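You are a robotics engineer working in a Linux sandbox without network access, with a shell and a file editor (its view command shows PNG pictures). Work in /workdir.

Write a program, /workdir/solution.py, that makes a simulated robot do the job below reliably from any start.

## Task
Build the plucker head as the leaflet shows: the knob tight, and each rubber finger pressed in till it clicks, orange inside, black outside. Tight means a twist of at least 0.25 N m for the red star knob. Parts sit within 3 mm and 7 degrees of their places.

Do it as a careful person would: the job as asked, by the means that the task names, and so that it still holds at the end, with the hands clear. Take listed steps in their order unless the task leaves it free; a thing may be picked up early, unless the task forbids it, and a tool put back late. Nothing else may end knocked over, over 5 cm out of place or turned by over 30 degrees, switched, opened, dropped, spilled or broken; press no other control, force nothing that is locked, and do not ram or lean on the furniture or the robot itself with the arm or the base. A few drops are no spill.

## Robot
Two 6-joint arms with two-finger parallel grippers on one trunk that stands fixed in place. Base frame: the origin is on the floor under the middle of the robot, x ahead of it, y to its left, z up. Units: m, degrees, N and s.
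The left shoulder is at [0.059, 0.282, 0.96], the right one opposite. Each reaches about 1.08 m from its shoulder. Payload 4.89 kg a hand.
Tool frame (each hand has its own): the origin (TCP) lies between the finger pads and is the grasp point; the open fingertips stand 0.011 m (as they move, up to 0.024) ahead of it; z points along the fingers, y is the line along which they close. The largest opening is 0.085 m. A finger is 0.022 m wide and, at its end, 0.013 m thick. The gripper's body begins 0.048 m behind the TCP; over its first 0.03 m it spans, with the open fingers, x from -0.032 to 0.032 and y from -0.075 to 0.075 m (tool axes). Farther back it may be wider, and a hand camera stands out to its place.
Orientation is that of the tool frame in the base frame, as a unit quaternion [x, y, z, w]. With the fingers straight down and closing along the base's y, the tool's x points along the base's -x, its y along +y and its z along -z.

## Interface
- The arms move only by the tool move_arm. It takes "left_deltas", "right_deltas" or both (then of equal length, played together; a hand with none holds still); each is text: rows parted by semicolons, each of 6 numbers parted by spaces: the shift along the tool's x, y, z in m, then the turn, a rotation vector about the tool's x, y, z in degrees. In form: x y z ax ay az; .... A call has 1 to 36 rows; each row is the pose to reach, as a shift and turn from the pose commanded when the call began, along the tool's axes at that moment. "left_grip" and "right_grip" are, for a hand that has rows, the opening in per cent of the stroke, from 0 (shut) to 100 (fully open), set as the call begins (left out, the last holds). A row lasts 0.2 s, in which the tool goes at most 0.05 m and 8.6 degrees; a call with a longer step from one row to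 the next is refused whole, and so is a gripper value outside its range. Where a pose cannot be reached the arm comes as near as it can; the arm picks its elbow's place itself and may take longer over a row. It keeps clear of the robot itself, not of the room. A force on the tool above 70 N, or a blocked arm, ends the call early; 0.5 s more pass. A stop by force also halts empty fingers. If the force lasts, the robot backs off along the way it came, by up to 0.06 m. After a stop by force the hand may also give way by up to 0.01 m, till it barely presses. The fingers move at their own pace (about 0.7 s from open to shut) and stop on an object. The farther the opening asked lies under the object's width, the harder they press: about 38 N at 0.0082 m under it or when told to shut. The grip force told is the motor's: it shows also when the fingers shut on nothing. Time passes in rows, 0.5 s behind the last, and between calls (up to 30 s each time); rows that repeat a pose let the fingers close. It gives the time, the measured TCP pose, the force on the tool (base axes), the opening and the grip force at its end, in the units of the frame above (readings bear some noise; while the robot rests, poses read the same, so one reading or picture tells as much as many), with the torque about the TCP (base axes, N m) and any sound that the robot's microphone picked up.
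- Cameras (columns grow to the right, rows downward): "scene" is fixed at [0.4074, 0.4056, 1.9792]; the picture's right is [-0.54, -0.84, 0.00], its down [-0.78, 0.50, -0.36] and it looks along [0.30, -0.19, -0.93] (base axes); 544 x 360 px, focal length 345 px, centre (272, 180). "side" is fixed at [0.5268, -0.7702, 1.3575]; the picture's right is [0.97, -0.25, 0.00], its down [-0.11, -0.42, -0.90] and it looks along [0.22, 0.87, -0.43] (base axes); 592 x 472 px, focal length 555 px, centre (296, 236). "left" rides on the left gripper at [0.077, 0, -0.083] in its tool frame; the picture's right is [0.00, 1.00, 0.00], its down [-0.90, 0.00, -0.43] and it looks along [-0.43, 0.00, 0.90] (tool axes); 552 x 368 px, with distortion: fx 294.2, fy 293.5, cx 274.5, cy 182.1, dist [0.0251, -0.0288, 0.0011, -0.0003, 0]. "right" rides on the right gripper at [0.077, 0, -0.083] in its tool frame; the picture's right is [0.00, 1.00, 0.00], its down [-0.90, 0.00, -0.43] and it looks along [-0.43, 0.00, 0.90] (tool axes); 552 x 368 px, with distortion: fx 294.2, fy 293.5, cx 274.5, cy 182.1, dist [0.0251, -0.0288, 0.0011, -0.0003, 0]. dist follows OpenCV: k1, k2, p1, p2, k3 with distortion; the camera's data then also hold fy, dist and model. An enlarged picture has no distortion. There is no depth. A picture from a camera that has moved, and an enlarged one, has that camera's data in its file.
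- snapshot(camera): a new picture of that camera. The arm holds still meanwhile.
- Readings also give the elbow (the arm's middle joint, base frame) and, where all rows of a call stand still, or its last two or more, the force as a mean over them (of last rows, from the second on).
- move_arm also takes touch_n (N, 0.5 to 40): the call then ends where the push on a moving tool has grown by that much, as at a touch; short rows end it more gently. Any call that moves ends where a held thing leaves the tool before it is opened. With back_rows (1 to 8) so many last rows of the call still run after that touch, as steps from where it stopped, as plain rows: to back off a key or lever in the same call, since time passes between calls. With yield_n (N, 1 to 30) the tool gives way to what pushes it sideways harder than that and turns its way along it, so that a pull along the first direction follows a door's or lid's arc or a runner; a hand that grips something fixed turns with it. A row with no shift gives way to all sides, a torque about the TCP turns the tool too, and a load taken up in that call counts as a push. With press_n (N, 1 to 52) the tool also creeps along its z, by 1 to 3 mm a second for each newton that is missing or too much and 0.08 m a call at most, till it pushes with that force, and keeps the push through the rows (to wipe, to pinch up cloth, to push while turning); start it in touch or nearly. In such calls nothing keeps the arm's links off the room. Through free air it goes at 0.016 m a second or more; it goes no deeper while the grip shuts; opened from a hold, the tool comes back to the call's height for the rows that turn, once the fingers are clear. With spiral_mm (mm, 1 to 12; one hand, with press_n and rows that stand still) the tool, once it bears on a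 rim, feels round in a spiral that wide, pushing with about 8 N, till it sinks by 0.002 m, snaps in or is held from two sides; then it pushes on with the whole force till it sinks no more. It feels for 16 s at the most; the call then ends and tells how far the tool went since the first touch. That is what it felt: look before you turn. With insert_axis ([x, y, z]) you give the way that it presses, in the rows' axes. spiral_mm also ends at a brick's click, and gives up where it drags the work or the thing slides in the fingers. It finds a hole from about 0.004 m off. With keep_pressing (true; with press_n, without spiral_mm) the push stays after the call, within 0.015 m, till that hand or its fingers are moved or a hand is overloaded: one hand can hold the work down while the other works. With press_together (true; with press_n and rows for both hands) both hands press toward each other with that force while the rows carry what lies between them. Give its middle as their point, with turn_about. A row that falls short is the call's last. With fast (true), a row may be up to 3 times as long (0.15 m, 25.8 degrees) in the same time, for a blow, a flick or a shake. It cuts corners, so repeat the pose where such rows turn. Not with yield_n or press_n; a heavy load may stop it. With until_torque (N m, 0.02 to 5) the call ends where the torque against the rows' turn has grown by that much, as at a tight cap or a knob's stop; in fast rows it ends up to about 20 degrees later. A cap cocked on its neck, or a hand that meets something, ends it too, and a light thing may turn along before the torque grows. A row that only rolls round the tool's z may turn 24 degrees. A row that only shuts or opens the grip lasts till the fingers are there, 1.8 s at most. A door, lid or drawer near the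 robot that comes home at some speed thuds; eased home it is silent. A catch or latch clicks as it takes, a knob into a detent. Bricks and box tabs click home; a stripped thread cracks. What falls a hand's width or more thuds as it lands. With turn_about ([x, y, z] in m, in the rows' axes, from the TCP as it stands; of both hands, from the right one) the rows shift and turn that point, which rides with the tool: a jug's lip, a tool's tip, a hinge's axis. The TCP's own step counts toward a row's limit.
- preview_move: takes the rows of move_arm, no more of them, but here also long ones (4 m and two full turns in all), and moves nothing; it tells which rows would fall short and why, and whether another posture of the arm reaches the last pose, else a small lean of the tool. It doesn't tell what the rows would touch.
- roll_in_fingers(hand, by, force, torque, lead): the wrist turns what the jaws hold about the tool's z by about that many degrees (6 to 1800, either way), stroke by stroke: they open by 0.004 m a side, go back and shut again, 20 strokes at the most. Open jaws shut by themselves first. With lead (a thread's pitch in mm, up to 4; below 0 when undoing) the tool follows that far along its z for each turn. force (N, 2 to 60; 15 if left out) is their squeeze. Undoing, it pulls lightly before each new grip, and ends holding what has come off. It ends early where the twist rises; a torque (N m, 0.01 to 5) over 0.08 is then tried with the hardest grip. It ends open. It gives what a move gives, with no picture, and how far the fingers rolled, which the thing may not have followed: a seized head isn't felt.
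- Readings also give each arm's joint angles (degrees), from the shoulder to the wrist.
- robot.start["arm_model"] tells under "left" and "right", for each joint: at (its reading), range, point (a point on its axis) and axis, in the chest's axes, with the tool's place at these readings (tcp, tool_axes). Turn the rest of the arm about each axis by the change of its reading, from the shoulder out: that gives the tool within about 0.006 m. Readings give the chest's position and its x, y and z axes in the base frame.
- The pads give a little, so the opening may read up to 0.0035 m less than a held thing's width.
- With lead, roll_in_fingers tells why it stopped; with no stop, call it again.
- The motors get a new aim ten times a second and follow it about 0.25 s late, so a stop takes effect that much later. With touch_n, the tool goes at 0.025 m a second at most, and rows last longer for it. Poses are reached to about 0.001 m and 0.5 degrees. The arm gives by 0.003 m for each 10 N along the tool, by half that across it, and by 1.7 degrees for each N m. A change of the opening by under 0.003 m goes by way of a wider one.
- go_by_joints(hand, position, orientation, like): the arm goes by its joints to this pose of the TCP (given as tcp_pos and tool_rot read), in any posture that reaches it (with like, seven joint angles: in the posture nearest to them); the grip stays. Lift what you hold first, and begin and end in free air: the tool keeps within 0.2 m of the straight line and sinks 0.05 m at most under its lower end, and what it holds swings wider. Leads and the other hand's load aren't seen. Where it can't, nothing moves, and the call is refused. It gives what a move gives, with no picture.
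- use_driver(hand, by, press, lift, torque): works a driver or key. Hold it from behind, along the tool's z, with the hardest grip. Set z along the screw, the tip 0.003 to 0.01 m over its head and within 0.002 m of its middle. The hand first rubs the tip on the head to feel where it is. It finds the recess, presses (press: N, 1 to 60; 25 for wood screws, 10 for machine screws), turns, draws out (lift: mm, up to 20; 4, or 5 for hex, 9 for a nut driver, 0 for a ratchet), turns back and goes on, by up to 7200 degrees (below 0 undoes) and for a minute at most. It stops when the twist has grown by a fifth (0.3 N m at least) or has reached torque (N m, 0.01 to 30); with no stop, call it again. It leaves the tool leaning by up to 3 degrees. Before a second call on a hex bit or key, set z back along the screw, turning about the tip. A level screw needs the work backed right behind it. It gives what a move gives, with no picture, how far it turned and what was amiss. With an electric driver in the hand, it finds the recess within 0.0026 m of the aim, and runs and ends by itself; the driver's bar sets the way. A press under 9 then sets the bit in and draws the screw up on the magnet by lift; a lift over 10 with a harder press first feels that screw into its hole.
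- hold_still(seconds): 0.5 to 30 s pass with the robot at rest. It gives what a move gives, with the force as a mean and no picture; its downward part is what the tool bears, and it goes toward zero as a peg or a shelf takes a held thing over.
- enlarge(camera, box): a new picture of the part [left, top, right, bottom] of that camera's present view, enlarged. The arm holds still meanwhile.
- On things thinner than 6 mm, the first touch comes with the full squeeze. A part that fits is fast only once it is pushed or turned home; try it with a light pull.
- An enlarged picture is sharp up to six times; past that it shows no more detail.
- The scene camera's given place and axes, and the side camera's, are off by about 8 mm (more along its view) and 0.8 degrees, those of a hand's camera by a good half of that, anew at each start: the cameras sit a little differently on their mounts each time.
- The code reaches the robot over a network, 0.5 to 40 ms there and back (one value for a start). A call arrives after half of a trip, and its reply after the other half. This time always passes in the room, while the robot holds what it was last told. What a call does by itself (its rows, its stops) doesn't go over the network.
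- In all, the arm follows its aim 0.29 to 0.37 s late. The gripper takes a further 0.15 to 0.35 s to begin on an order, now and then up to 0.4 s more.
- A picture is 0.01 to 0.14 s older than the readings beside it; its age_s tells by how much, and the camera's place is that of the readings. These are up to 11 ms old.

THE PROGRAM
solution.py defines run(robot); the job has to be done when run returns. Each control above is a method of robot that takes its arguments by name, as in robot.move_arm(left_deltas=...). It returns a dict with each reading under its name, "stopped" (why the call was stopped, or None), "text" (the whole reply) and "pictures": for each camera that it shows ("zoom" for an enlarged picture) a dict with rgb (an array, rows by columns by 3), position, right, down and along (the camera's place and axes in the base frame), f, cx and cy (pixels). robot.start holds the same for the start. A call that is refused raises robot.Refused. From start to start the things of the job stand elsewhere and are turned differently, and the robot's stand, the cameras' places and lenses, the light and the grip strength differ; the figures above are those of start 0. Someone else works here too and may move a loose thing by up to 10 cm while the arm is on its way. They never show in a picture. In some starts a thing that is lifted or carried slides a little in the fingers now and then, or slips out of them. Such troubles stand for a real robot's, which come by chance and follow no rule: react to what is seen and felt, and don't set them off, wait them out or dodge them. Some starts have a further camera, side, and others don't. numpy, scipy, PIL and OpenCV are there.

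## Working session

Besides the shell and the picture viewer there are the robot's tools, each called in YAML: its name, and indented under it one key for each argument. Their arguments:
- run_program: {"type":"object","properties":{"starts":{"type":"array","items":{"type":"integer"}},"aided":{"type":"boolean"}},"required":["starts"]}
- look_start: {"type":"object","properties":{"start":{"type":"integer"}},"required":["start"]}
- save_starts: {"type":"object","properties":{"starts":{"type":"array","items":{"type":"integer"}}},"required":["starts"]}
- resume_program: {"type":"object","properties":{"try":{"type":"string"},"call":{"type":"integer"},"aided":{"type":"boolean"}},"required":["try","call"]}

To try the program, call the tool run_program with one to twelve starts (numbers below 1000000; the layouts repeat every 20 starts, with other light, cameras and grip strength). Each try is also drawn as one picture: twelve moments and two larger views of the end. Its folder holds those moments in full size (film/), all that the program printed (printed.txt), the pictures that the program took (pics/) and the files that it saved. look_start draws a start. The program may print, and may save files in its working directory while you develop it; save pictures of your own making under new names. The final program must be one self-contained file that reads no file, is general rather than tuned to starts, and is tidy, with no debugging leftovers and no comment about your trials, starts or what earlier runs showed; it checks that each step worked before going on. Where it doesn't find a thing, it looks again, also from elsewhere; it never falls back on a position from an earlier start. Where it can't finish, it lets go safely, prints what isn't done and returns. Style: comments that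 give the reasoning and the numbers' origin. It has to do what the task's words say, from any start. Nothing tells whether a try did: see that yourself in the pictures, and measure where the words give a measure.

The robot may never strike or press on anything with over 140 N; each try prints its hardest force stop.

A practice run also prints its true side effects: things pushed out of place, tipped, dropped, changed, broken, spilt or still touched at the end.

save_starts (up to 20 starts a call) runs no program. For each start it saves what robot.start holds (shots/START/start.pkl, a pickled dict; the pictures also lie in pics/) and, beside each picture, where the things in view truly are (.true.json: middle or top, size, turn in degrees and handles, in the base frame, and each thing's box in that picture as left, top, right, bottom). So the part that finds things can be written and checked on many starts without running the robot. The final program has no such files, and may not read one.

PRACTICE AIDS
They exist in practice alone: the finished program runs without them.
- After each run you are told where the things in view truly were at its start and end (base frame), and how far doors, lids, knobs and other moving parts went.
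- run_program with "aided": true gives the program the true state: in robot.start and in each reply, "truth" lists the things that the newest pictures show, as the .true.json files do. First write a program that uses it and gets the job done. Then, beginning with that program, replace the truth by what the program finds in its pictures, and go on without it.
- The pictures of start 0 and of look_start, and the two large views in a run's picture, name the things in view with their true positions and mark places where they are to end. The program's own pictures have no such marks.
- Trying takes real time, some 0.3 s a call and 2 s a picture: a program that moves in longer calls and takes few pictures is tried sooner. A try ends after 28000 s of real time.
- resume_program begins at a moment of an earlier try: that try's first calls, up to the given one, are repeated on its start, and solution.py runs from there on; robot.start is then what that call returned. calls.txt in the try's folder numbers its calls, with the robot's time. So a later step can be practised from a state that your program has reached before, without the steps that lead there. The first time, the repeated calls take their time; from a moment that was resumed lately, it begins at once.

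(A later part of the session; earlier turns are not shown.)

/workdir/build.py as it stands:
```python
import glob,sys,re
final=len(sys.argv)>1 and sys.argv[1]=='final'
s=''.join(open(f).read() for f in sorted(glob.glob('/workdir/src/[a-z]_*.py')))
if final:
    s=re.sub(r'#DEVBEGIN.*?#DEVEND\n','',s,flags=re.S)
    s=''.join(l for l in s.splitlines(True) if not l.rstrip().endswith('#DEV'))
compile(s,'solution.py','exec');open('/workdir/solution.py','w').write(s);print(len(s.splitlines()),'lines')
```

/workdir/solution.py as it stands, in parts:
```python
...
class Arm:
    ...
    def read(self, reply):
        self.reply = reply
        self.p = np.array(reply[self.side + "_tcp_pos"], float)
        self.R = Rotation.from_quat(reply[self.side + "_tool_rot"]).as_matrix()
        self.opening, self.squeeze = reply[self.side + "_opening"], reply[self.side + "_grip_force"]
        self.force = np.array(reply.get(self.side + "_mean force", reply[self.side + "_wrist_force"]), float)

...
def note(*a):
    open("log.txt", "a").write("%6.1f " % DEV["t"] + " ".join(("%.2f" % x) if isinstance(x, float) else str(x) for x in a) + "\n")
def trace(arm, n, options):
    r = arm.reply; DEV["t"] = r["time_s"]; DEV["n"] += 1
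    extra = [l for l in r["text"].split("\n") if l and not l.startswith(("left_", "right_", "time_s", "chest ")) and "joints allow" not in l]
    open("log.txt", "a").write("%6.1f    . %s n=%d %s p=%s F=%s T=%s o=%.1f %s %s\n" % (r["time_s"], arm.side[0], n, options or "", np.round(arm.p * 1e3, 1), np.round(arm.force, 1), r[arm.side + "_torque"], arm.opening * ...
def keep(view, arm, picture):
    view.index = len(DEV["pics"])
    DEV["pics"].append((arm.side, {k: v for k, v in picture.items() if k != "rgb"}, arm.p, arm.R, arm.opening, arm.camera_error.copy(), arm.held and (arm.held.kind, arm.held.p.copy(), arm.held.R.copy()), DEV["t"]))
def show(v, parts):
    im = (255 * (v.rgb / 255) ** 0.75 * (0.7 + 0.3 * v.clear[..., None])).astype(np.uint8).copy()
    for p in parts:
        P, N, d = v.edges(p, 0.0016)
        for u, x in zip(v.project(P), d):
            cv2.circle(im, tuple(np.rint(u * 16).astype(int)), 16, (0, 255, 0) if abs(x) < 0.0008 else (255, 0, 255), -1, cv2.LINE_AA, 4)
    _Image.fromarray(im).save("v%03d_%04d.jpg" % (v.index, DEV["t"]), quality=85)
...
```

```bash
cd /workdir && cat src/c_arm.py; cat src/z_dev.py
```

```text
# ---------------------------------------------------------------------------------------------
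# Arms
# ---------------------------------------------------------------------------------------------
STROKE = 85 * MM
STILL = np.zeros(6)
PLATE_WEIGHT = 3.6                # N; the other parts weigh less than the force readings' noise
GIVE = 0.3 * MM                   # of the arm, per newton along the tool
LINK = 55 * MM                    # radius that encloses the wrist's links and the forearm
THREAD_PITCH = 1.25               # mm, of the hub's M8 stud


class Mishap(Exception):
    """A step did not work out; it is begun again after a new look."""


def leaning(pitch):
    """Tool axes with the fingers down, then pitched towards +x, away from the hand's camera."""
    return turn([0, -np.radians(pitch), 0]) @ np.diag([-1.0, 1.0, -1.0])


def balls_of(part):
    """The part as balls (x, y, z, radius), for keeping the hands clear of it."""
    def ring(radius, z, size):
        points = circle(radius * MM, z * MM, max(1, int(6 * radius / size)))[:, :3]
        return np.c_[points, np.full(len(points), size * MM)]

    if part.kind in FINGERS:
        balls = [ring(0, z, max(finger_radius(z * MM) / MM, 8)) for z in np.linspace(7, 89, 14)]
    elif part.kind == "hub":
        base = rectangle(0.0, (73 * MM, 73 * MM), 7 * MM)[:, :3]
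        balls = [np.c_[base, np.full(len(base), 7.5 * MM)], ring(30, 24, 13)]
        balls += [ring(0, z, 12) for z in range(40, 95, 10)]
    elif part.kind == "rack":           # the rim of its tray, and its own top
        rim = rectangle(0.0, (104 * MM, 131 * MM), 5 * MM)[::2, :3]
        top = np.array(list(itertools.product(np.linspace(-78, 78, 12), np.linspace(-106, 106, 16), [9], [9])))
        balls = [np.c_[rim, np.full(len(rim), 6 * MM)], top * MM]
    elif part.kind == "plate":
        balls = [ring(89, 7, 8), ring(68, 2, 13), ring(45, 2, 13), ring(12, 21, 10)]
    else:
        size = HEIGHT[part.kind] / MM / 2
        balls = [ring(RADIUS[part.kind] / MM - size, size, size)]
    balls = np.vstack(balls)
    return np.c_[part.p + balls[:, :3] @ part.R.T, balls[:, 3]]


def lowest(part):
    return (balls_of(part) @ [0, 0, 1, -1]).min()


def gaps(points, balls):
    """The gap from each point to the nearest of the balls."""
    distances = spatial.distance.cdist(points.reshape(-1, 3), balls[:, :3]) - balls[:, 3]
    return distances.min(1, initial=1).reshape(points.shape[:-1])


def hang(R, boxes):
    """How far the boxes' lowest corner lies under the TCP, for tool axes R."""
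    return -(R[..., 2, :] @ boxes[:, CORNERS, range(3)].reshape(-1, 3).T).min(-1)


def sag(part):
    """Extra room under a carried part: a finger can slide 30 mm before it leaves the pads."""
    return 20 * MM if part.kind in FINGERS else 0


def between(start, end, step, degrees):
    """Evenly spaced poses after start, up to end."""
    (p0, R0), (p1, R1) = start, end
    vector = Rotation.from_matrix(R0.T @ R1).as_rotvec()
    count = int(max(np.linalg.norm(p1 - p0) / step, np.degrees(np.linalg.norm(vector)) / degrees)) + 1
    return [(p0 + (p1 - p0) * k / count, R0 @ turn(vector * k / count)) for k in range(1, count + 1)]


class Arm:
    """One arm with its hand and camera. held is the part in the jaws, in the tool frame."""

    def __init__(self, robot, side):
        self.robot, self.side = robot, side
        self.sign = 1 if side == "left" else -1
        self.base = np.array(robot.start["chest position"]) + [0.06, 0.42 * self.sign, 0]
        self.held, self.taken_at = None, None
        self.read(robot.start)
        self.camera = robot.start["pictures"][side]
        self.eye = (np.array(self.camera["position"]) - self.p) @ self.R
        self.sight = self.R.T @ np.array([self.camera[key] for key in ("right", "down", "along")]).T
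        self.camera_error, self.calibrated = np.zeros(6), False

    def read(self, reply):
        self.reply = reply
        self.p = np.array(reply[self.side + "_tcp_pos"], float)
        self.R = Rotation.from_quat(reply[self.side + "_tool_rot"]).as_matrix()
        self.opening, self.squeeze = reply[self.side + "_opening"], reply[self.side + "_grip_force"]
        self.force = np.array(reply.get(self.side + "_mean force", reply[self.side + "_wrist_force"]), float)

    def wrist(self, p, R):
        """For tool poses: the middle wrist joint, the direction of the link from there to the last
        one, and the level directions along and across the arm's plane.

        From the arm model: the last wrist joint is 0.242 behind the TCP and 0.1 from the middle
        one, and the arm's plane passes 0.134 beside the base axis."""
        last = p - 0.242 * R[..., 2]
        x, y = last[..., 0] - self.base[0], last[..., 1] - self.base[1]
        heading = np.degrees(np.arctan2(y, x) + self.sign * np.arcsin(np.minimum(0.134 / np.hypot(x, y), 1)))
        link = unit(np.cross(R[..., 2], bearings(heading + 90)))
        return last - 0.1 * link, link, bearings(heading), bearings(heading + 90)

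    def posture(self, p, R):
        """For tool poses: the span from shoulder to wrist (0.817 when stretched), the wrist's roll,
        and the sine of the tool's angle out of the arm's plane (the wrist is singular at 1)."""
        joint, link, ahead, across = self.wrist(p, R)
        span = np.hypot(((joint - self.base) * ahead).sum(-1), joint[..., 2] - self.base[2])
        roll = np.arctan2((np.cross(R[..., 0], link) * R[..., 2]).sum(-1), -(link * R[..., 0]).sum(-1))
        return span, np.degrees(roll), np.abs((R[..., 2] * across).sum(-1))

    def links(self, p, R):
        """For tool poses: points on the wrist and on the forearm, which ends 0.127 beside it.
        They come low when the hand leans away from the robot."""
        joint, link, ahead, across = self.wrist(p, R)
        end = joint + 0.127 * self.sign * across
        return np.stack([joint + 0.05 * link, joint, (joint + end) / 2, end, end - 0.06 * ahead], -2)

    def balls(self, p, R, opening):
        """Hand and wrist at that tool pose as balls, for keeping the other arm clear of them."""
        boxes, lattice = hand_boxes(opening), np.indices((3, 3, 3)).reshape(3, -1).T / 2
        hand = p + (boxes[:, :1] + lattice * np.diff(boxes, axis=1)).reshape(-1, 3) @ R.T
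        return np.vstack([np.c_[points, np.full(len(points), radius)]
                          for points, radius in ((hand, 0), (self.links(p, R), LINK))])

    def clearance(self, p, R, opening, balls):
        """For tool poses: the least gap from hand or wrist to the balls."""
        gap = gaps(self.links(p, R), balls).min(1) - LINK
        balls = balls[np.linalg.norm(balls[:, :3] - p.mean(0), axis=1) < 0.3]
        local = (balls[:, :3] - p[:, None]) @ R
        for low, high in hand_boxes(opening):
            outside = np.maximum(np.maximum(low - local, local - high), 0)
            gap = np.minimum(gap, (np.linalg.norm(outside, axis=-1) - balls[:, 3]).min(1, initial=1))
        return gap

    def strain(self, p, R):
        """A cost for tool poses: small for easy ones, infinite for those out of reach."""
        span, roll, sideways = self.posture(p, R)
        cost = (np.maximum(span - 0.78, 0) / 0.012) ** 2 + (roll / 60) ** 2
        return np.where((span < 0.805) & (np.abs(roll) < 150) & (sideways < 0.9), cost, np.inf)

    def heading(self, p):
        return np.degrees(np.arctan2(p[1] - self.base[1], p[0] - self.base[0]))

    @property
    def tips(self):
        """The height of the jaws' lowest corner."""
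        return self.p[2] - hang(self.R, hand_boxes(self.opening)[:2])

    def load(self):
        """The held part in the base frame."""
        return Part(self.held.kind, self.p + self.R @ self.held.p, self.R @ self.held.R)

    def take(self, part):
        self.held = Part(part.kind, (part.p - self.p) @ self.R, self.R.T @ part.R)

    def hang(self, p, R):
        """How far hand or wrist, or what the hand holds, reaches or may slide under the TCP."""
        depth = np.maximum(hang(R, hand_boxes(0)), p[..., 2] - self.links(p, R)[..., 2].min(-1) + LINK)
        if self.held is not None:
            balls = balls_of(self.held)
            depth = np.maximum(depth, (balls[:, 3] - R[..., 2, :] @ balls[:, :3].T).max(-1) + sag(self.held))
        return depth

    def order(self, control, **arguments):
        """Uses one of the robot's controls; a refusal is a mishap."""
        try:
            return getattr(self.robot, control)(**arguments)
        except self.robot.Refused as refusal:
            raise Mishap(f"{control} was refused: {refusal}") from refusal

    def call(self, rows, opening=None, **options):
        """One move_arm call. Returns whether it was stopped."""
        options[self.side + "_deltas"] = "; ".join(" ".join(f"{value:.5f}" for value in row) for row in rows)
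        if opening is not None:
            options[self.side + "_grip"] = float(np.clip(100 * opening / STROKE, 0, 100))
        self.read(self.order("move_arm", **options))
        trace(self, len(rows), {k: v for k, v in options.items() if "deltas" not in k})  #DEV
        self.check_load()
        return bool(self.reply["stopped"])

    def check_load(self):
        if self.held is not None and (self.opening < 6 * MM or "left the" in str(self.reply["stopped"])):
            kind, self.held = self.held.kind, None
            raise Mishap(f"the {kind} part left the {self.side} hand")

    def set_jaws(self, opening):
        if opening:
            self.held = None
        self.call([STILL], opening)

    def move(self, *poses, opening=None, step=None, touch=None):
        """Straight lines through the poses. With touch (N), returns whether a touch ended the move."""
        step, path = step or (8 if touch else 45) * MM, []
        for pose in poses:
            path += between(path[-1] if path else (self.p, self.R), pose, step, 8.2)
        path.append(path[-1])           # a still row, so that the next picture is taken at rest
        options = dict(touch_n=touch) if touch else {}
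        for first in range(0, len(path), 36):
            # Rows count from the commanded pose, which the reading matches to 1 mm and 0.5 degrees.
            # A later call therefore begins by repeating the last pose, to take up that difference.
            rows = [np.r_[(p - self.p) @ self.R, Rotation.from_matrix(self.R.T @ R).as_rotvec(degrees=True)]
                    for p, R in path[first:first + 36]]
            if np.linalg.norm(rows[0][:3]) > 49 * MM or np.linalg.norm(rows[0][3:]) > 8.5:
                return self.move(*path[first:], opening=opening, step=step, touch=touch)
            if self.call(rows, opening, **options):
                if touch:
                    return True
                raise Mishap(f"the {self.side} arm was stopped: {self.reply['stopped']}")
        return False

    def rise(self, ceiling):
        """Straight up, till hand and load are over the ceiling height."""
        height = ceiling + self.hang(self.p, self.R)
        if self.p[2] < height - 1 * MM:
            self.move((np.r_[self.p[:2], height], self.R))

    def is_at(self, p, R, distance, degrees):
        return np.linalg.norm(self.p - p) < distance \
            and Rotation.from_matrix(self.R.T @ R).magnitude() < np.radians(degrees)

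    def settle(self, p, R, touch=None):
        """Goes to the pose, and once more if the first move ended off it."""
        for _ in range(2):
            if self.move((p, R), touch=touch):
                raise Mishap(f"the {self.side} hand met something on its way")
            if self.is_at(p, R, 0.9 * MM, 0.5):
                return
        if not self.is_at(p, R, 4 * MM, 3):
            raise Mishap(f"the {self.side} arm does not reach its aim")

    def travel(self, p, R, ceiling, opening=None):
        """Up, across with everything over the ceiling height, and down to the pose."""
        self.rise(ceiling)              # the jaws keep their width till they are clear
        stops = [(self.p, self.R), (p, R)]
        if abs(self.posture(p, R)[1] - self.posture(self.p, self.R)[1]) > 120:      # turn by way of zero roll
            middle = (self.p + p) / 2
            stops.insert(1, (middle, about_z(self.heading(middle)) @ leaning(20)))

        def raised(pose):
            return pose[0] + UP * max(0, ceiling + self.hang(*pose) - pose[0][2]), pose[1]

        stops = [raised(pose) for pose in stops]
        path = [pose for leg in zip(stops, stops[1:]) for pose in between(*leg, 42 * MM, 8)]
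        self.move(*map(raised, path), opening=opening)
        if not self.is_at(p, R, 5 * MM, 3):
            self.move((p, R))
        if not self.is_at(p, R, 10 * MM, 5):
            raise Mishap(f"the {self.side} arm falls short of its aim")

    def look(self, target=None, radius=None):
        """A picture of a ball round the target, or of all that the camera sees."""
        height, width = self.camera["rgb"].shape[:2]
        half, middle = np.array([width, height]) / 2, np.array([width, height]) / 2
        if target is not None:
            seen = ((target - self.p) @ self.R - self.eye) @ self.sight
            half = half * np.clip(radius / seen[2] * self.camera["f"] / half[1], 1 / 6, 1)
            middle = np.clip(seen[:2] / seen[2] * self.camera["f"] + [self.camera["cx"], self.camera["cy"]],
                             half, 2 * middle - half)
        box = [int(round(value)) for value in np.r_[middle - half, middle + half]]
        picture = self.order("enlarge", camera=self.side, box=box)["pictures"]["zoom"]
        view = View(picture, self.p, self.R, self.opening, self.camera_error)
        keep(view, self, picture)  #DEV
        return view

    def look_from(self, target, radius, distance, slant, bearing, ceiling):
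        """Looks at the target with about that slant from the vertical and that bearing from the arm's
        own heading; flatter, straighter or from farther off as far as reach and ceiling demand."""
        own_slant = angle_between(self.sight[:, 2], UP)
        choices = []
        for flatter in range(0, 75 - slant, 5):
            for straighter in (0, 0.25, 0.5, 0.75, 1):
                R = about_z(self.heading(target) + bearing * (1 - straighter)) @ leaning(slant + flatter - own_slant)
                farther = np.arange(0, 0.35, 0.02)
                p = target - (self.sight[:, 2] * (distance + farther[:, None]) + self.eye) @ R.T
                good = np.isfinite(self.strain(p, R)) & (self.posture(p, R)[0] < 0.795) \
                    & (p[:, 2] - self.hang(p, R) > ceiling)
                if good.any():
                    k = good.argmax()
                    choices.append((flatter / 10 + straighter * abs(bearing) / 20 + farther[k] / 0.05, p[k], R))
        if not choices:
            raise Mishap(f"the {self.side} camera cannot be brought to bear")
        _, p, R = min(choices, key=lambda choice: choice[0])
        self.travel(p, R, ceiling, None if self.held else STROKE)
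        return self.look(target, radius) if radius else self.look()

    def measure_load(self, fingers=()):
        """Finds where the held part now sits in the jaws, with those other fingers in the background."""
        part = self.load()
        view = self.look(part.middle, RADIUS.get(part.kind, 55 * MM) + 15 * MM)
        for finger in fingers:
            if finger.kind == part.kind:        # no edge shows against its own colour
                hide(finger, [view])
        # The pads fix it along their closing line. It may have swung or slid between them; the
        # farther that is, the more clearly it has to explain the picture better.
        searches = [(0, 3 * MM, (2, 0.7, 2, 1.5, 4, 4))]
        for drop in (0, 8, 16, 24, 32, -8, -16) if part.kind in FINGERS else (0,):
            searches.append((drop * MM, 7 * MM, (6, 1, 8, 2, 12, 12)))
        best = max(agreement(part, [view]), 0.4)
        note("in hand", part.kind, "as is", round(agreement(part, [view]), 2), "opening", self.opening * 1e3)  #DEV
        for drop, span, slack in searches:
            if best > 0.8:
                break
            guess = Part(part.kind, part.p - drop * UP, part.R)
            share = fit(guess, [view], span, slack, frame=self.R)
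            merit = share - 0.03 - 0.003 * np.linalg.norm(guess.p - part.p) / MM \
                - 0.01 * angle_between(guess.axis, part.axis)
            if merit > best:
                note("     taken", drop * 1e3, round(share, 2), (guess.p - part.p) * 1e3, np.degrees(Rotation.from_matrix(guess.R @ part.R.T).as_rotvec() @ self.R))  #DEV
                best = merit
                self.take(guess)
        show(view, [self.load()])  #DEV
        if part.kind not in FINGERS and agreement(self.load(), [view]) < 0.45:      # a good fit has 0.7 or more
            raise Mishap(f"the {part.kind} sits askew in the jaws")

    def feel_in(self, newtons, millimetres):
        """Presses the held part straight down, feeling for its seat in a spiral."""
        self.call([STILL] * 3, press_n=newtons, spiral_mm=millimetres, insert_axis=(-UP @ self.R).round(4).tolist())

    def bears_more(self):
        """Whether more than the held part hangs on the hand."""
        return -self.force[2] > PLATE_WEIGHT * (self.held.kind == "plate") + 2.2

    def press(self, newtons):
        """Presses down, and goes on doing so till this hand is moved."""
        self.call([STILL] * 12, press_n=newtons, keep_pressing=True, insert_axis=(-UP @ self.R).round(4).tolist())

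    def pull(self, newtons, seconds):
        """Strains the arm upwards (below 0, downwards) to give that force on a fixed thing, and waits."""
        self.move((self.p + (newtons + self.force[2]) * GIVE * UP, self.R))
        self.read(self.order("hold_still", seconds=seconds))
        trace(self, 0, "pull")  #DEV
        self.check_load()

    def resists_pull(self):
        """Whether the held part is fast. The joints' friction takes up about half of the first strain."""
        self.pull(10, 0.5)
        return -self.force[2] > 3.5

    def roll(self, degrees, torque):
        """Turns the knob between the jaws along its thread; returns why that stopped."""
        self.read(self.order("roll_in_fingers", hand=self.side, by=degrees, force=20, torque=torque, lead=THREAD_PITCH))
        trace(self, 0, "roll")  #DEV
        return self.reply["stopped"] or ""

    def heard(self, *sounds):
        return any(line.startswith("heard") and sound in line
                   for line in self.reply["text"].splitlines() for sound in sounds)


#DEVBEGIN
import pickle as _pickle, time as _time
from PIL import Image as _Image
DEV = dict(n=0, t=0.0, pics=[])
np.set_printoptions(precision=2, suppress=True, linewidth=200)
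Part.__repr__ = lambda s: "%s %s tilt %.1f yaw %.1f" % (s.kind, np.round(s.p * 1e3, 1), s.tilt, np.degrees(np.arctan2(s.R[1, 0], s.R[0, 0]) if s.tilt < 20 else np.arctan2(s.axis[1], s.axis[0])))
def note(*a):
    open("log.txt", "a").write("%6.1f " % DEV["t"] + " ".join(("%.2f" % x) if isinstance(x, float) else str(x) for x in a) + "\n")
def trace(arm, n, options):
    r = arm.reply; DEV["t"] = r["time_s"]; DEV["n"] += 1
    extra = [l for l in r["text"].split("\n") if l and not l.startswith(("left_", "right_", "time_s", "chest ")) and "joints allow" not in l]
    open("log.txt", "a").write("%6.1f    . %s n=%d %s p=%s F=%s T=%s o=%.1f %s %s\n" % (r["time_s"], arm.side[0], n, options or "", np.round(arm.p * 1e3, 1), np.round(arm.force, 1), r[arm.side + "_torque"], arm.opening * 1e3, r["stopped"] or "", extra or ""))
def keep(view, arm, picture):
    view.index = len(DEV["pics"])
    DEV["pics"].append((arm.side, {k: v for k, v in picture.items() if k != "rgb"}, arm.p, arm.R, arm.opening, arm.camera_error.copy(), arm.held and (arm.held.kind, arm.held.p.copy(), arm.held.R.copy()), DEV["t"]))
def show(v, parts):
    im = (255 * (v.rgb / 255) ** 0.75 * (0.7 + 0.3 * v.clear[..., None])).astype(np.uint8).copy()
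    for p in parts:
        P, N, d = v.edges(p, 0.0016)
        for u, x in zip(v.project(P), d):
            cv2.circle(im, tuple(np.rint(u * 16).astype(int)), 16, (0, 255, 0) if abs(x) < 0.0008 else (255, 0, 255), -1, cv2.LINE_AA, 4)
    _Image.fromarray(im).save("v%03d_%04d.jpg" % (v.index, DEV["t"]), quality=85)
def finish():
    _pickle.dump(DEV["pics"], open("views.pkl", "wb"))
#DEVEND
```

```bash
cd /workdir && sed -n 125,270p runs/048_start319/log.txt | cut -c1-200; ls runs/048_start319/v*_04*.jpg | head
```

```text
 135.9    . l n=2  p=[832.3 324.2 914. ] F=[-0.1 -0.7  0.2] T=[0.0, -0.03, 0.02] o=57.0  
 138.0    . l n=5 {'touch_n': 6} p=[832.  324.7 880. ] F=[-0.6 -1.1 -0.4] T=[-0.01, 0.03, -0.01] o=57.0  
 139.9    . l n=1 {'left_grip': 0.0} p=[831.9 324.7 880.4] F=[-0.2  0.1  0.1] T=[-0.33, -0.01, -0.07] o=41.8  
 141.1    . l n=3  p=[832.2 324.7 886.2] F=[-0.2  0.1 -3.3] T=[0.01, 0.01, 0.01] o=41.8  
 141.1 lifted [-0.21  0.09 -3.27]
 142.6    . l n=4  p=[ 833.   325.6 1013.4] F=[-0.1  0.3 -3.2] T=[0.01, -0.04, 0.0] o=41.8  
 142.6 in hand plate as is 0.89 opening 41.80
 142.6 delivery left plate [747.4  19.4 888.7] tilt 0.1 yaw -90.1 cost 0.00 spin 1
 145.1    . l n=9  p=[ 747.1   18.3 1010.6] F=[ 0.1  0.7 -4. ] T=[0.03, -0.03, 0.02] o=41.8  
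 146.2    . l n=2  p=[746.2  20.  998.6] F=[ 0.3 -0.7 -3.8] T=[0.01, -0.05, -0.01] o=41.8  
 146.2 in hand plate as is 0.90 opening 41.80
 147.3    . l n=2 {'touch_n': 8} p=[746.1  18.5 994.2] F=[-0.7  0.7 -3.5] T=[-0.01, 0.0, 0.0] o=41.8  
 148.4    . l n=2 {'touch_n': 8} p=[747.6  19.7 995.1] F=[ 0.7  0.1 -3.2] T=[0.02, -0.01, 0.02] o=41.8  
 150.8    . l n=6 {'touch_n': 8} p=[747.4  20.1 954.8] F=[ 0.8  0.2 -3.4] T=[0.02, 0.0, 0.02] o=41.8  
 151.9    . l n=2 {'touch_n': 8} p=[746.   20.2 955.8] F=[ 0.3  0.6 -2.9] T=[-0.01, 0.0, 0.0] o=41.8  
 153.2    . l n=10 {'touch_n': 3} p=[745.9  20.7 950. ] F=[ 0.7 -1.  -3.4] T=[0.0, 0.01, 0.04] o=41.8 stopped in row 4 (left hand): the force on the tool changed by as much as was asked; the commanded
 156.3    . l n=12 {'press_n': 8, 'keep_pressing': True, 'insert_axis': [-0.004, 0.0005, 1.0]} p=[746.3  20.9 932.5] F=[ 2.6 -2.5 -2. ] T=[-0.06, -0.06, 0.03] o=41.8  
 168.3    . l n=3 {'press_n': 10, 'spiral_mm': 3, 'insert_axis': [-0.0022, -0.0017, 1.0]} p=[747.   19.5 924.7] F=[ 0.7 -1.5  3.6] T=[-0.02, -0.01, 0.01] o=41.8 stopped in row 3 (left hand): it sank a
 168.3 fed plate [747.3  19.4 888.2] tilt 0.6 yaw 0.8 [-0.09  0.05 -0.58]
 169.6    . l n=1 {'left_grip': 63.29411764705882} p=[747.   19.5 924.8] F=[ 0.   0.2 -0.5] T=[0.01, 0.03, 0.01] o=54.0  
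 170.8    . l n=3  p=[746.5  19.1 986.5] F=[ 0.8 -0.6  1.1] T=[-0.03, 0.0, -0.02] o=54.0  
 172.3    . l n=4 {'left_grip': 99.99999999999999} p=[ 679.5   26.  1015.7] F=[ 0.2 -0.7  0. ] T=[0.02, 0.02, 0.0] o=85.3  
 174.5    . l n=7 {'left_grip': 99.99999999999999} p=[ 739.1   28.1 1032. ] F=[ 0.2 -0.2  0.9] T=[-0.01, -0.01, -0.02] o=85.3  
 174.5 [0.97]
 174.5 inspect plate [747.4  18.7 888.5] tilt 0.2 yaw -0.0 0.97
 178.6    . l n=15 {'left_grip': 60.0} p=[648.5 340.8 986.6] F=[-0.3  0.4  0.4] T=[0.01, 0.0, 0.02] o=51.1  
 179.9    . l n=3  p=[649.  339.2 911.6] F=[0.9 0.1 0. ] T=[-0.02, 0.0, 0.01] o=51.1  
 179.9 last look left washer [648.7 340.6 844.5] tilt 0.9 yaw -0.1 0.82 [-0.5   0.22  0.41] cost 1.00
 181.1    . l n=2  p=[648.6 341.7 911.4] F=[0.1 1.3 0.4] T=[0.01, -0.03, 0.0] o=51.1  
 182.1    . l n=2  p=[648.5 340.1 911.4] F=[0.2 1.  0.2] T=[0.01, 0.01, -0.03] o=51.1  
 184.7    . l n=7 {'touch_n': 6} p=[647.4 340.5 869.8] F=[-1.1 -0.1 -0.5] T=[0.02, 0.01, -0.03] o=51.1  
 186.8    . l n=1 {'left_grip': 0.0} p=[647.4 340.4 869.8] F=[-0.3  0.   0. ] T=[0.01, -0.02, -0.03] o=35.9  
 188.0    . l n=3  p=[648.1 341.  874.7] F=[-0.3 -0.2 -3.3] T=[0.09, 0.26, -0.04] o=35.9  
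 188.0 lifted [-0.26 -0.21 -3.34]
 189.1    . l n=2  p=[647.1 340.9 869.9] F=[-0.3  0.7 -2.3] T=[0.09, 0.09, 0.03] o=35.9  
 189.1 hold tray 6.00 [683.76 246.61 844.5 ] [-0.13  0.48 -0.87] [ 0.23 -0.83 -0.5 ]
 195.0    . r n=19 {'right_grip': 0.0} p=[599.2 161.1 986.9] F=[-0.2  0.1  0.5] T=[-0.02, 0.03, 0.03] o=0.2  
 197.1    . r n=7  p=[684.8 243.7 897.2] F=[-0.3 -0.4  0.4] T=[0.02, 0.01, 0.01] o=0.2  
 199.4    . r n=9 {'touch_n': 4} p=[685.7 246.1 870. ] F=[-0.1  0.6  0.9] T=[0.05, 0.0, 0.0] o=0.2 stopped in row 9 (right hand): the force on the tool changed by as much as was asked; the commanded p
 200.4    . r n=2  p=[685.7 246.  869.9] F=[-2.6 -3.7 15.2] T=[-0.08, 0.07, -0.01] o=0.2  
 201.5    . r n=0 pull p=[685.7 246.  869.9] F=[-2.2 -3.3 15.6] T=[-0.08, 0.07, 0.0] o=0.2  
 202.5    . r n=2  p=[685.6 246.  869.9] F=[-3.6 -3.9 22.1] T=[-0.09, 0.19, -0.01] o=0.2  
 203.6    . r n=0 pull p=[685.6 246.  869.9] F=[-3.8 -4.3 22. ] T=[-0.03, 0.14, -0.05] o=0.2  
 204.6    . r n=2  p=[685.6 245.9 869.8] F=[-5.  -2.5 23.4] T=[-0.02, 0.19, -0.02] o=0.2  
 205.7    . r n=0 pull p=[685.6 245.9 869.8] F=[-5.4 -3.4 23.9] T=[-0.01, 0.16, -0.04] o=0.2  
 206.7    . l n=2  p=[646.8 341.3 869.9] F=[ 5.   0.9 -8.8] T=[0.03, 0.01, -0.02] o=35.9  
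 222.2    . l n=0 pull p=[646.9 341.2 870.1] F=[ 4.4  0.9 -8. ] T=[0.02, -0.04, -0.01] o=35.9  
 223.3    . l n=2  p=[646.6 341.2 870.2] F=[  6.3   3.2 -11.1] T=[0.05, -0.08, 0.03] o=35.9  
 238.8    . l n=0 pull p=[646.5 341.1 870.7] F=[  6.5   2.3 -10.4] T=[0.04, -0.05, 0.02] o=35.9  
 239.9    . l n=2  p=[646.  341.  871.2] F=[  6.6   1.6 -14.2] T=[0.1, -0.08, 0.08] o=35.9  
 255.4    . l n=0 pull p=[646.  341.1 871.2] F=[  5.8   1.2 -13.6] T=[0.02, -0.09, 0.08] o=35.9  
 256.5    . l n=2  p=[646.3 341.2 871.6] F=[  3.6   3.4 -13.8] T=[0.08, -0.06, 0.11] o=35.9  
 272.0    . l n=0 pull p=[646.3 341.1 871.7] F=[  3.5   2.8 -13.7] T=[0.03, -0.02, 0.1] o=35.9  
 273.1    . l n=2  p=[646.3 341.1 871.8] F=[  3.5   3.7 -13.7] T=[0.04, -0.08, 0.05] o=35.9  
 288.6    . l n=0 pull p=[646.2 340.8 872.2] F=[  3.2   2.4 -12.8] T=[0.04, -0.05, 0.09] o=35.9  
 289.7    . l n=2  p=[646.2 340.7 872.6] F=[  2.9   2.6 -14.1] T=[0.06, -0.03, 0.1] o=35.9  
 305.2    . l n=0 pull p=[646.  340.7 872.9] F=[  3.2   2.8 -13.7] T=[0.05, -0.07, 0.09] o=35.9  
 307.5    . l n=1 {'left_grip': 54.00000000000001} p=[645.6 340.9 873. ] F=[ 1.   0.4 -0.6] T=[-0.01, 0.0, 0.0] o=46.2  
 307.5 J open washer [647.8 341.4 847. ] tilt 1.0 yaw 0.1 0.82 0.00
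 309.6    . l n=2  p=[648.4 340.7 872.8] F=[-0.6  0.6  0. ] T=[0.01, 0.01, 0.0] o=46.2  
 310.6    . l n=2  p=[647.6 340.6 869. ] F=[ 0.1 -0.2  0.7] T=[0.02, 0.02, -0.01] o=46.2  
 312.7    . l n=1 {'left_grip': 0.0} p=[647.1 341.4 868.9] F=[-1.7  2.8 -0.2] T=[0.03, 0.06, -0.04] o=36.1  
 313.7    . l n=2  p=[647.1 341.4 868.9] F=[  2.2   2.3 -10.4] T=[0.07, 0.0, -0.04] o=36.1  
 315.3    . l n=0 pull p=[647.1 341.4 869. ] F=[  2.4   2.6 -10. ] T=[0.06, 0.01, -0.03] o=36.1  
 316.3    . l n=2  p=[647.1 341.4 869. ] F=[  2.3   2.  -12.4] T=[0.07, -0.03, -0.02] o=36.1  
 331.9    . l n=0 pull p=[647.2 341.4 869.4] F=[  4.5   0.8 -12.4] T=[0.03, -0.06, 0.04] o=36.1  
 332.9    . l n=2  p=[647.2 341.3 869.9] F=[  5.6   0.4 -14.4] T=[0.05, -0.09, -0.03] o=36.1  
 348.5    . l n=0 pull p=[646.9 341.3 870.2] F=[  5.2   0.3 -13.8] T=[0.0, -0.09, -0.05] o=36.1  
 349.5    . l n=2  p=[646.9 341.2 870.7] F=[  4.3  -0.5 -14.6] T=[0.0, -0.12, 0.04] o=36.1  
 365.1    . l n=0 pull p=[647.1 341.3 870.8] F=[  5.3   0.4 -14.4] T=[-0.03, -0.1, 0.01] o=36.1  
 366.1    . l n=2  p=[647.1 341.3 870.7] F=[  4.    3.1 -13.4] T=[-0.02, -0.06, 0.0] o=36.1  
 381.7    . l n=0 pull p=[647.2 341.2 871.2] F=[  3.1   2.4 -12.7] T=[0.03, -0.09, 0.03] o=36.1  
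 382.7    . l n=2  p=[647.1 341.2 871.4] F=[  3.4  -1.3 -13.5] T=[-0.03, -0.12, -0.01] o=36.1  
 398.3    . l n=0 pull p=[648.1 341.6 875.2] F=[  3.5   0.6 -10.6] T=[0.06, -0.01, 0.01] o=36.1  
 399.3    . l n=2  p=[648.1 341.6 875.3] F=[  3.5   0.  -10.7] T=[0.04, -0.03, 0.05] o=36.1  
 414.9    . l n=0 pull p=[648.2 341.7 875.6] F=[ 3.9  0.  -9.9] T=[0.03, 0.01, 0.03] o=36.1  
 417.0    . l n=1 {'left_grip': 54.23529411764706} p=[648.1 341.9 875.8] F=[ 0.4 -0.  -0.7] T=[-0.01, -0.01, 0.0] o=45.9  
 417.0 J open washer [646.9 341.  848.2] tilt 3.6 yaw -0.0 0.11 0.50
 418.6    . r n=4  p=[685.2 249.  978.1] F=[0.4 0.1 0. ] T=[0.0, 0.03, 0.0] o=0.2  
 419.6    . r n=2  p=[684.5 246.1 987.8] F=[ 0.4 -0.4  0.5] T=[-0.02, 0.01, -0.01] o=0.2  
 421.1    . r n=4  p=[602.9 159.4 990.9] F=[ 0.9 -0.2 -0.2] T=[0.0, -0.02, 0.03] o=0.2  
 425.6    . r n=19  p=[ 449.4 -549.6 1149.3] F=[0.5 0.1 0.7] T=[-0.03, 0.0, 0.0] o=0.2  
 425.6 MISHAP something came up with the washer part
 427.5    . l n=1 {'left_grip': 68.11764705882354} p=[648.3 341.6 875.6] F=[-0.1  0.   0.1] T=[-0.03, -0.01, 0.02] o=57.9  
 428.9    . l n=4  p=[647.5 341.3 989.6] F=[ 0.3  0.6 -0.4] T=[-0.01, 0.02, -0.04] o=57.9  
 430.2    . r n=1 {'right_grip': 14.352941176470587} p=[ 449.6 -549.5 1149.3] F=[-0.1 -0.2  0. ] T=[-0.04, 0.01, 0.01] o=12.0  
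 432.8    . l n=9 {'left_grip': 99.99999999999999} p=[ 760.7  610.3 1140.3] F=[ 0.2  0.4 -0.2] T=[-0.03, -0.02, -0.03] o=85.2  
 434.8    . l n=6 {'left_grip': 99.99999999999999} p=[ 602.   480.4 1102.9] F=[ 0.1 -0.7  0.1] T=[0.0, -0.01, -0.02] o=85.2  
 435.8    . l n=2  p=[ 606.5  480.5 1108.5] F=[-0.1  0.   0.4] T=[-0.01, 0.02, 0.04] o=85.2  
 437.8    . l n=6 {'left_grip': 99.99999999999999} p=[ 761.5  359.9 1138.4] F=[-0.1  0.4  0.2] T=[0.01, 0.02, 0.0] o=85.2  
 439.8    . l n=6 {'left_grip': 99.99999999999999} p=[ 605.   248.  1105.8] F=[-0.1  0.6  0.3] T=[-0.03, 0.0, 0.0] o=85.2  
 442.0    . l n=6 {'left_grip': 99.99999999999999} p=[ 762.7  110.7 1139.7] F=[-0.4 -0.4  1.5] T=[-0.01, -0.02, -0.01] o=85.2  
 444.0    . l n=6 {'left_grip': 99.99999999999999} p=[ 612.9    7.5 1108.7] F=[-0.2 -0.6 -0.8] T=[-0.02, -0.03, 0.02] o=85.2  
 445.6    . l n=4 {'left_grip': 99.99999999999999} p=[ 680.2   26.5 1016.3] F=[ 0.2  0.8 -0.4] T=[-0.02, -0.01, 0.0] o=85.2  
 447.8    . l n=7 {'left_grip': 99.99999999999999} p=[ 737.3   27.7 1030. ] F=[ 0.4  0.7 -0.6] T=[-0.02, -0.02, 0.01] o=85.2  
 447.8 [0.97]
 447.8 inspect plate [747.3  18.7 888.6] tilt 0.1 yaw -0.0 0.97
 447.8 head moved [-0.13  0.05  0.13] [-0.   -0.06 -0.01]
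 451.1    . l n=10 {'left_grip': 99.99999999999999} p=[ 537.6  310.1 1003.7] F=[-1.5  0.6 -0.4] T=[0.01, -0.01, 0.0] o=85.2  
 453.3    . l n=7 {'left_grip': 99.99999999999999} p=[623.8 341.9 989.5] F=[ 0.2 -0.4 -0.7] T=[0.0, 0.0, -0.01] o=85.2  
 453.3 [0.83]
 453.3 inspect washer [633.5 337.4 849.4] tilt 12.4 yaw 0.5 0.83
 455.9    . l n=6 {'left_grip': 99.99999999999999} p=[532.1 189.3 997.2] F=[ 1.3 -0.1 -0.6] T=[-0.02, 0.01, 0.01] o=85.2  
 458.1    . l n=7 {'left_grip': 99.99999999999999} p=[618.4 199.8 988.5] F=[-0.4 -0.7 -0.1] T=[-0.05, 0.01, -0.01] o=85.2  
 458.1 [0.96 0.96 0.26 0.96]
 458.1 inspect knob [632.2 193.9 842.1] tilt 11.7 yaw 14.4 0.96
 458.1 tray [792.5  326.25   0.  ] [290.  267.5] 90.00
 458.1 rack rack [ 761.6 -270.2  840.4] tilt 0.0 yaw -0.1 0.84
 458.1    guess orange [633.66 -35.31 889.83] 1 [0.88 0.88] 0.88 0.8383581
 458.1    guess orange [ 641.85 -157.86  890.04] 1 [0.93 0.92] 0.94 0.72222215
 458.1    guess black [747.65 159.13 887.53] 0 [0.94 0.39] 0.94 0.90007967
 458.1    guess black [ 751.52 -119.34  888.14] 0 [0.76 0.34] 0.76 0.8047619
 458.1    guess black [670.94 -90.36 888.4 ] 0 [0.88 0.88] 0.88 0.8238096
 458.1    guess black [815.93 -92.73 888.92] 0 [0.55 0.33] 0.55 0.7406543
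 458.1    guess black [890.74 615.25 892.8 ] 0 [0.22 0.22] 0 0.6604318
 458.1    guess black [815.93 -92.73 888.92] 0 [0.55 0.33] 0.55 0.7406543
 458.1    guess black [890.74 615.25 892.8 ] 0 [0.22 0.22] 0 0.6604318
 458.1    guess black [894.56 623.66 874.13] 35 [0.22 0.3  0.22 0.29 0.24 0.3 ] 0 0.87464404
 458.1    guess black [928.21 629.2  840.  ] 93 [0.25 0.25] 0 0.8176562
 458.1    guess black [912.4  616.84 872.33] 47 [0.24 0.33 0.25 0.28 0.27 0.36] 0 0.8164038
 458.1    guess black [935.48 617.84 844.8 ] 93 [0.32 0.32 0.27 0.27 0.29 0.27] 0 0.8016079
 458.1    guess black [816.77 -95.85 892.3 ] 123 [0.37 0.4  0.27 0.4  0.38 0.42] 0.40 0.855058
 458.1    guess black [777.37 -94.21 890.22] 85 [0.38 0.39 0.31 0.24 0.33 0.32] 0 0.68968654
 458.1    guess black [ 793.18 -107.29  881.63] 89 [0.27 0.23] 0 0.76290685
 458.1    guess black [629.64 258.69 857.48] 90 [0.2  0.27] 0 0.55710685
 458.1    guess black [614.68 241.14 875.49] 137 [0.38 0.46 0.4  0.47 0.3  0.47] 0.47 0.78050834
 458.1    guess black [781.98 -70.07 935.99] 38 [0.29 0.29] 0 0.80180675
 458.1    guess black [728.85 -64.29 960.42] 86 [0.27 0.3  0.24 0.39 0.34 0.29] 0 0.58317214
 458.1    guess black [ 816.09 -152.16  845.87] 95 [0.34 0.33 0.34 0.31 0.27 0.35] 0 0.6537217
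 458.1    guess black [ 832.11 -122.5   864.59] 56 [0.36 0.37 0.4  0.39 0.36 0.29] 0.37 0.78928965
 458.1    guess black [729.25 -54.71 974.22] 101 [0.2  0.29] 0 0.6435997
 458.1    guess black [764.89 -62.26 968.97] 140 [0.16 0.24] 0 0.7849874
 458.1    guess black [ 721.71 -147.58  850.6 ] 89 [0.25 0.5  0.27 0.42 0.38 0.47] 0.50 0.5611666
 458.1    guess black [ 774.12 -121.91  870.14] 118 [0.2  0.37 0.24 0.22 0.34 0.28] 0 0.75255984
 458.1    guess black [ 816.22 -152.35  845.68] 95 [0.34 0.33 0.34 0.3  0.3  0.36] 0 0.65405136
 458.1    guess black [ 794.76 -146.07  852.91] 96 [0.34 0.36 0.28 0.33 0.25 0.4 ] 0 0.6898988
 458.1    guess black [ 773.87 -122.46  868.89] 117 [0.21 0.29] 0 0.6970825
 458.1    guess black [1019.77  207.3   953.18] 54 [0.23 0.33 0.28 0.33 0.26 0.31] 0 0.6566112
 458.1    guess black [1035.88  214.38  951.58] 94 [0.34 0.22 0.27 0.23 0.28 0.21] 0 0.57881707
 458.1    guess black [ 709.12 -129.37  839.83] 89 [0.39 0.42 0.43 0.38 0.34 0.44] 0.45 0.4250846
 458.1    guess black [747.33 -93.65 890.24] 79 [0.26 0.25] 0 0.59538466
 458.1    guess black [748.84 -85.13 910.62] 120 [0.19 0.26] 0 0.7032068
 458.1    guess black [757.6  -63.67 934.51] 113 [0.22 0.31 0.2  0.27 0.29 0.19] 0 0.60132277
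 458.1    guess black [752.71 -60.31 951.28] 89 [0.31 0.29 0.27 0.29 0.27 0.21] 0 0.6270382
 458.1    guess black [714.13 -69.59 954.37] 35 [0.33 0.34 0.38 0.33 0.42 0.25] 0.34 0.6318919
 458.1    guess black [618.28 401.01 864.16] 108 [0.36 0.4  0.36 0.28 0.35 0.4 ] 0.49 0.66586596
runs/048_start319/v034_0417.jpg
runs/048_start319/v041_0447.jpg
runs/048_start319/v042_0447.jpg
runs/048_start319/v043_0453.jpg
runs/048_start319/v044_0453.jpg
runs/048_start319/v045_0458.jpg
runs/048_start319/v046_0458.jpg
runs/048_start319/v047_0484.jpg
runs/048_start319/v048_0497.jpg
runs/048_start319/v049_0499.jpg
```

View /workdir/runs/048_start319/film.png

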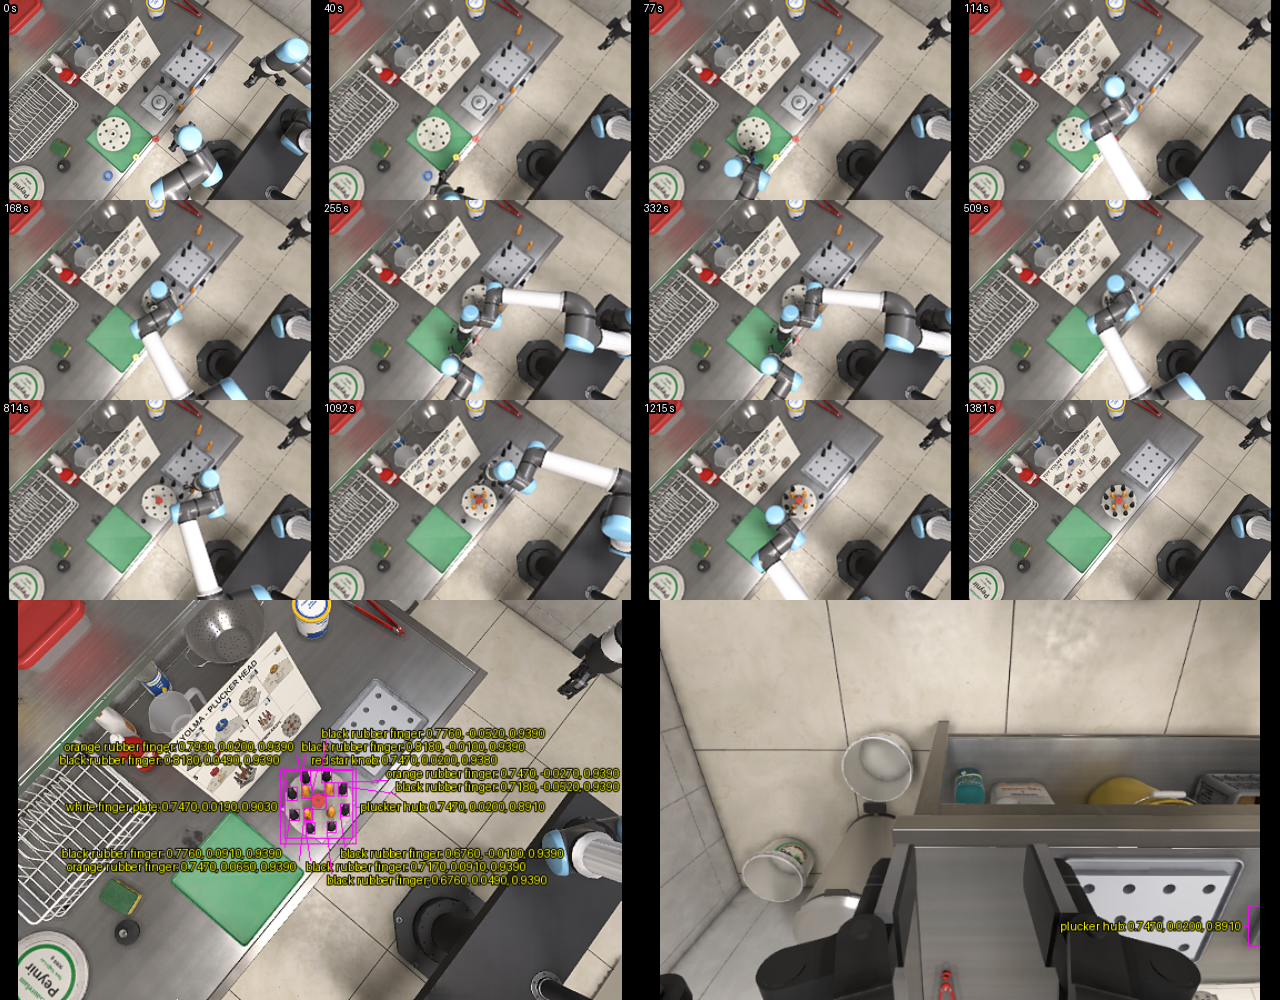

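```bash
cd /workdir && python3 build.py final && awk 'length>120{print FILENAME": "FNR": "length}' solution.py; cat > dev/lint.py <<'EOF'
import ast,re,collections
src=open('/workdir/solution.py').read(); t=ast.parse(src)
names=collections.Counter()
for n in ast.walk(t):
    if isinstance(n,ast.Name) and isinstance(n.ctx,ast.Load): names[n.id]+=1
    if isinstance(n,ast.Attribute) and isinstance(n.ctx,ast.Load): names[n.attr]+=1
for n in ast.walk(t):
    if isinstance(n,(ast.FunctionDef,ast.ClassDef)) and not names[n.name] and not n.name.startswith('__'): print('unused def',n.name)
    if isinstance(n,ast.Attribute) and isinstance(n.ctx,ast.Store) and not names[n.attr]: print('unused attr',n.attr)
for n in t.body:
    if isinstance(n,ast.Assign):
        for x in n.targets:
            if isinstance(x,ast.Name) and not names[x.id]: print('unused const',x.id)
    if isinstance(n,(ast.Import,ast.ImportFrom)):
        for a in n.names:
            if not names[a.asname or a.name]: print('unused import',a.name)
for f in ast.walk(t):
    if isinstance(f,ast.FunctionDef):
        st={n.id for n in ast.walk(f) if isinstance(n,ast.Name) and isinstance(n.ctx,ast.Store)}|{a.arg for a in f.args.args}
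        ld={n.id for n in ast.walk(f) if isinstance(n,ast.Name) and isinstance(n.ctx,ast.Load)}
        u=st-ld-{'_','self'}
        if u: print('unused local',f.name,u)
        if not ast.get_docstring(f) and f.end_lineno-f.lineno>7: print('no doc',f.name,f.end_lineno-f.lineno)
for w in ('note(','show(','trace(','keep(','DEV','open(','truth','start ','trial','earlier run'):
    for i,l in enumerate(src.splitlines(),1):
        if w in l: print(w,i,l.strip()[:130])
EOF
python3 dev/lint.py
```

```text
1657 lines
solution.py: 413: 122
unused def run
no doc __init__ 12
no doc __init__ 9
no doc __init__ 9
no doc mount 22
no doc fit_finger 15
start  1209 start = 14 * MM * UP            # which brings it 11 mm over the tray's rim
start  1211 shifts = start + np.arange(0, min(np.linalg.norm(way), 0.15) + 1 * MM, 5 * MM)[:, None] * unit(way)
```

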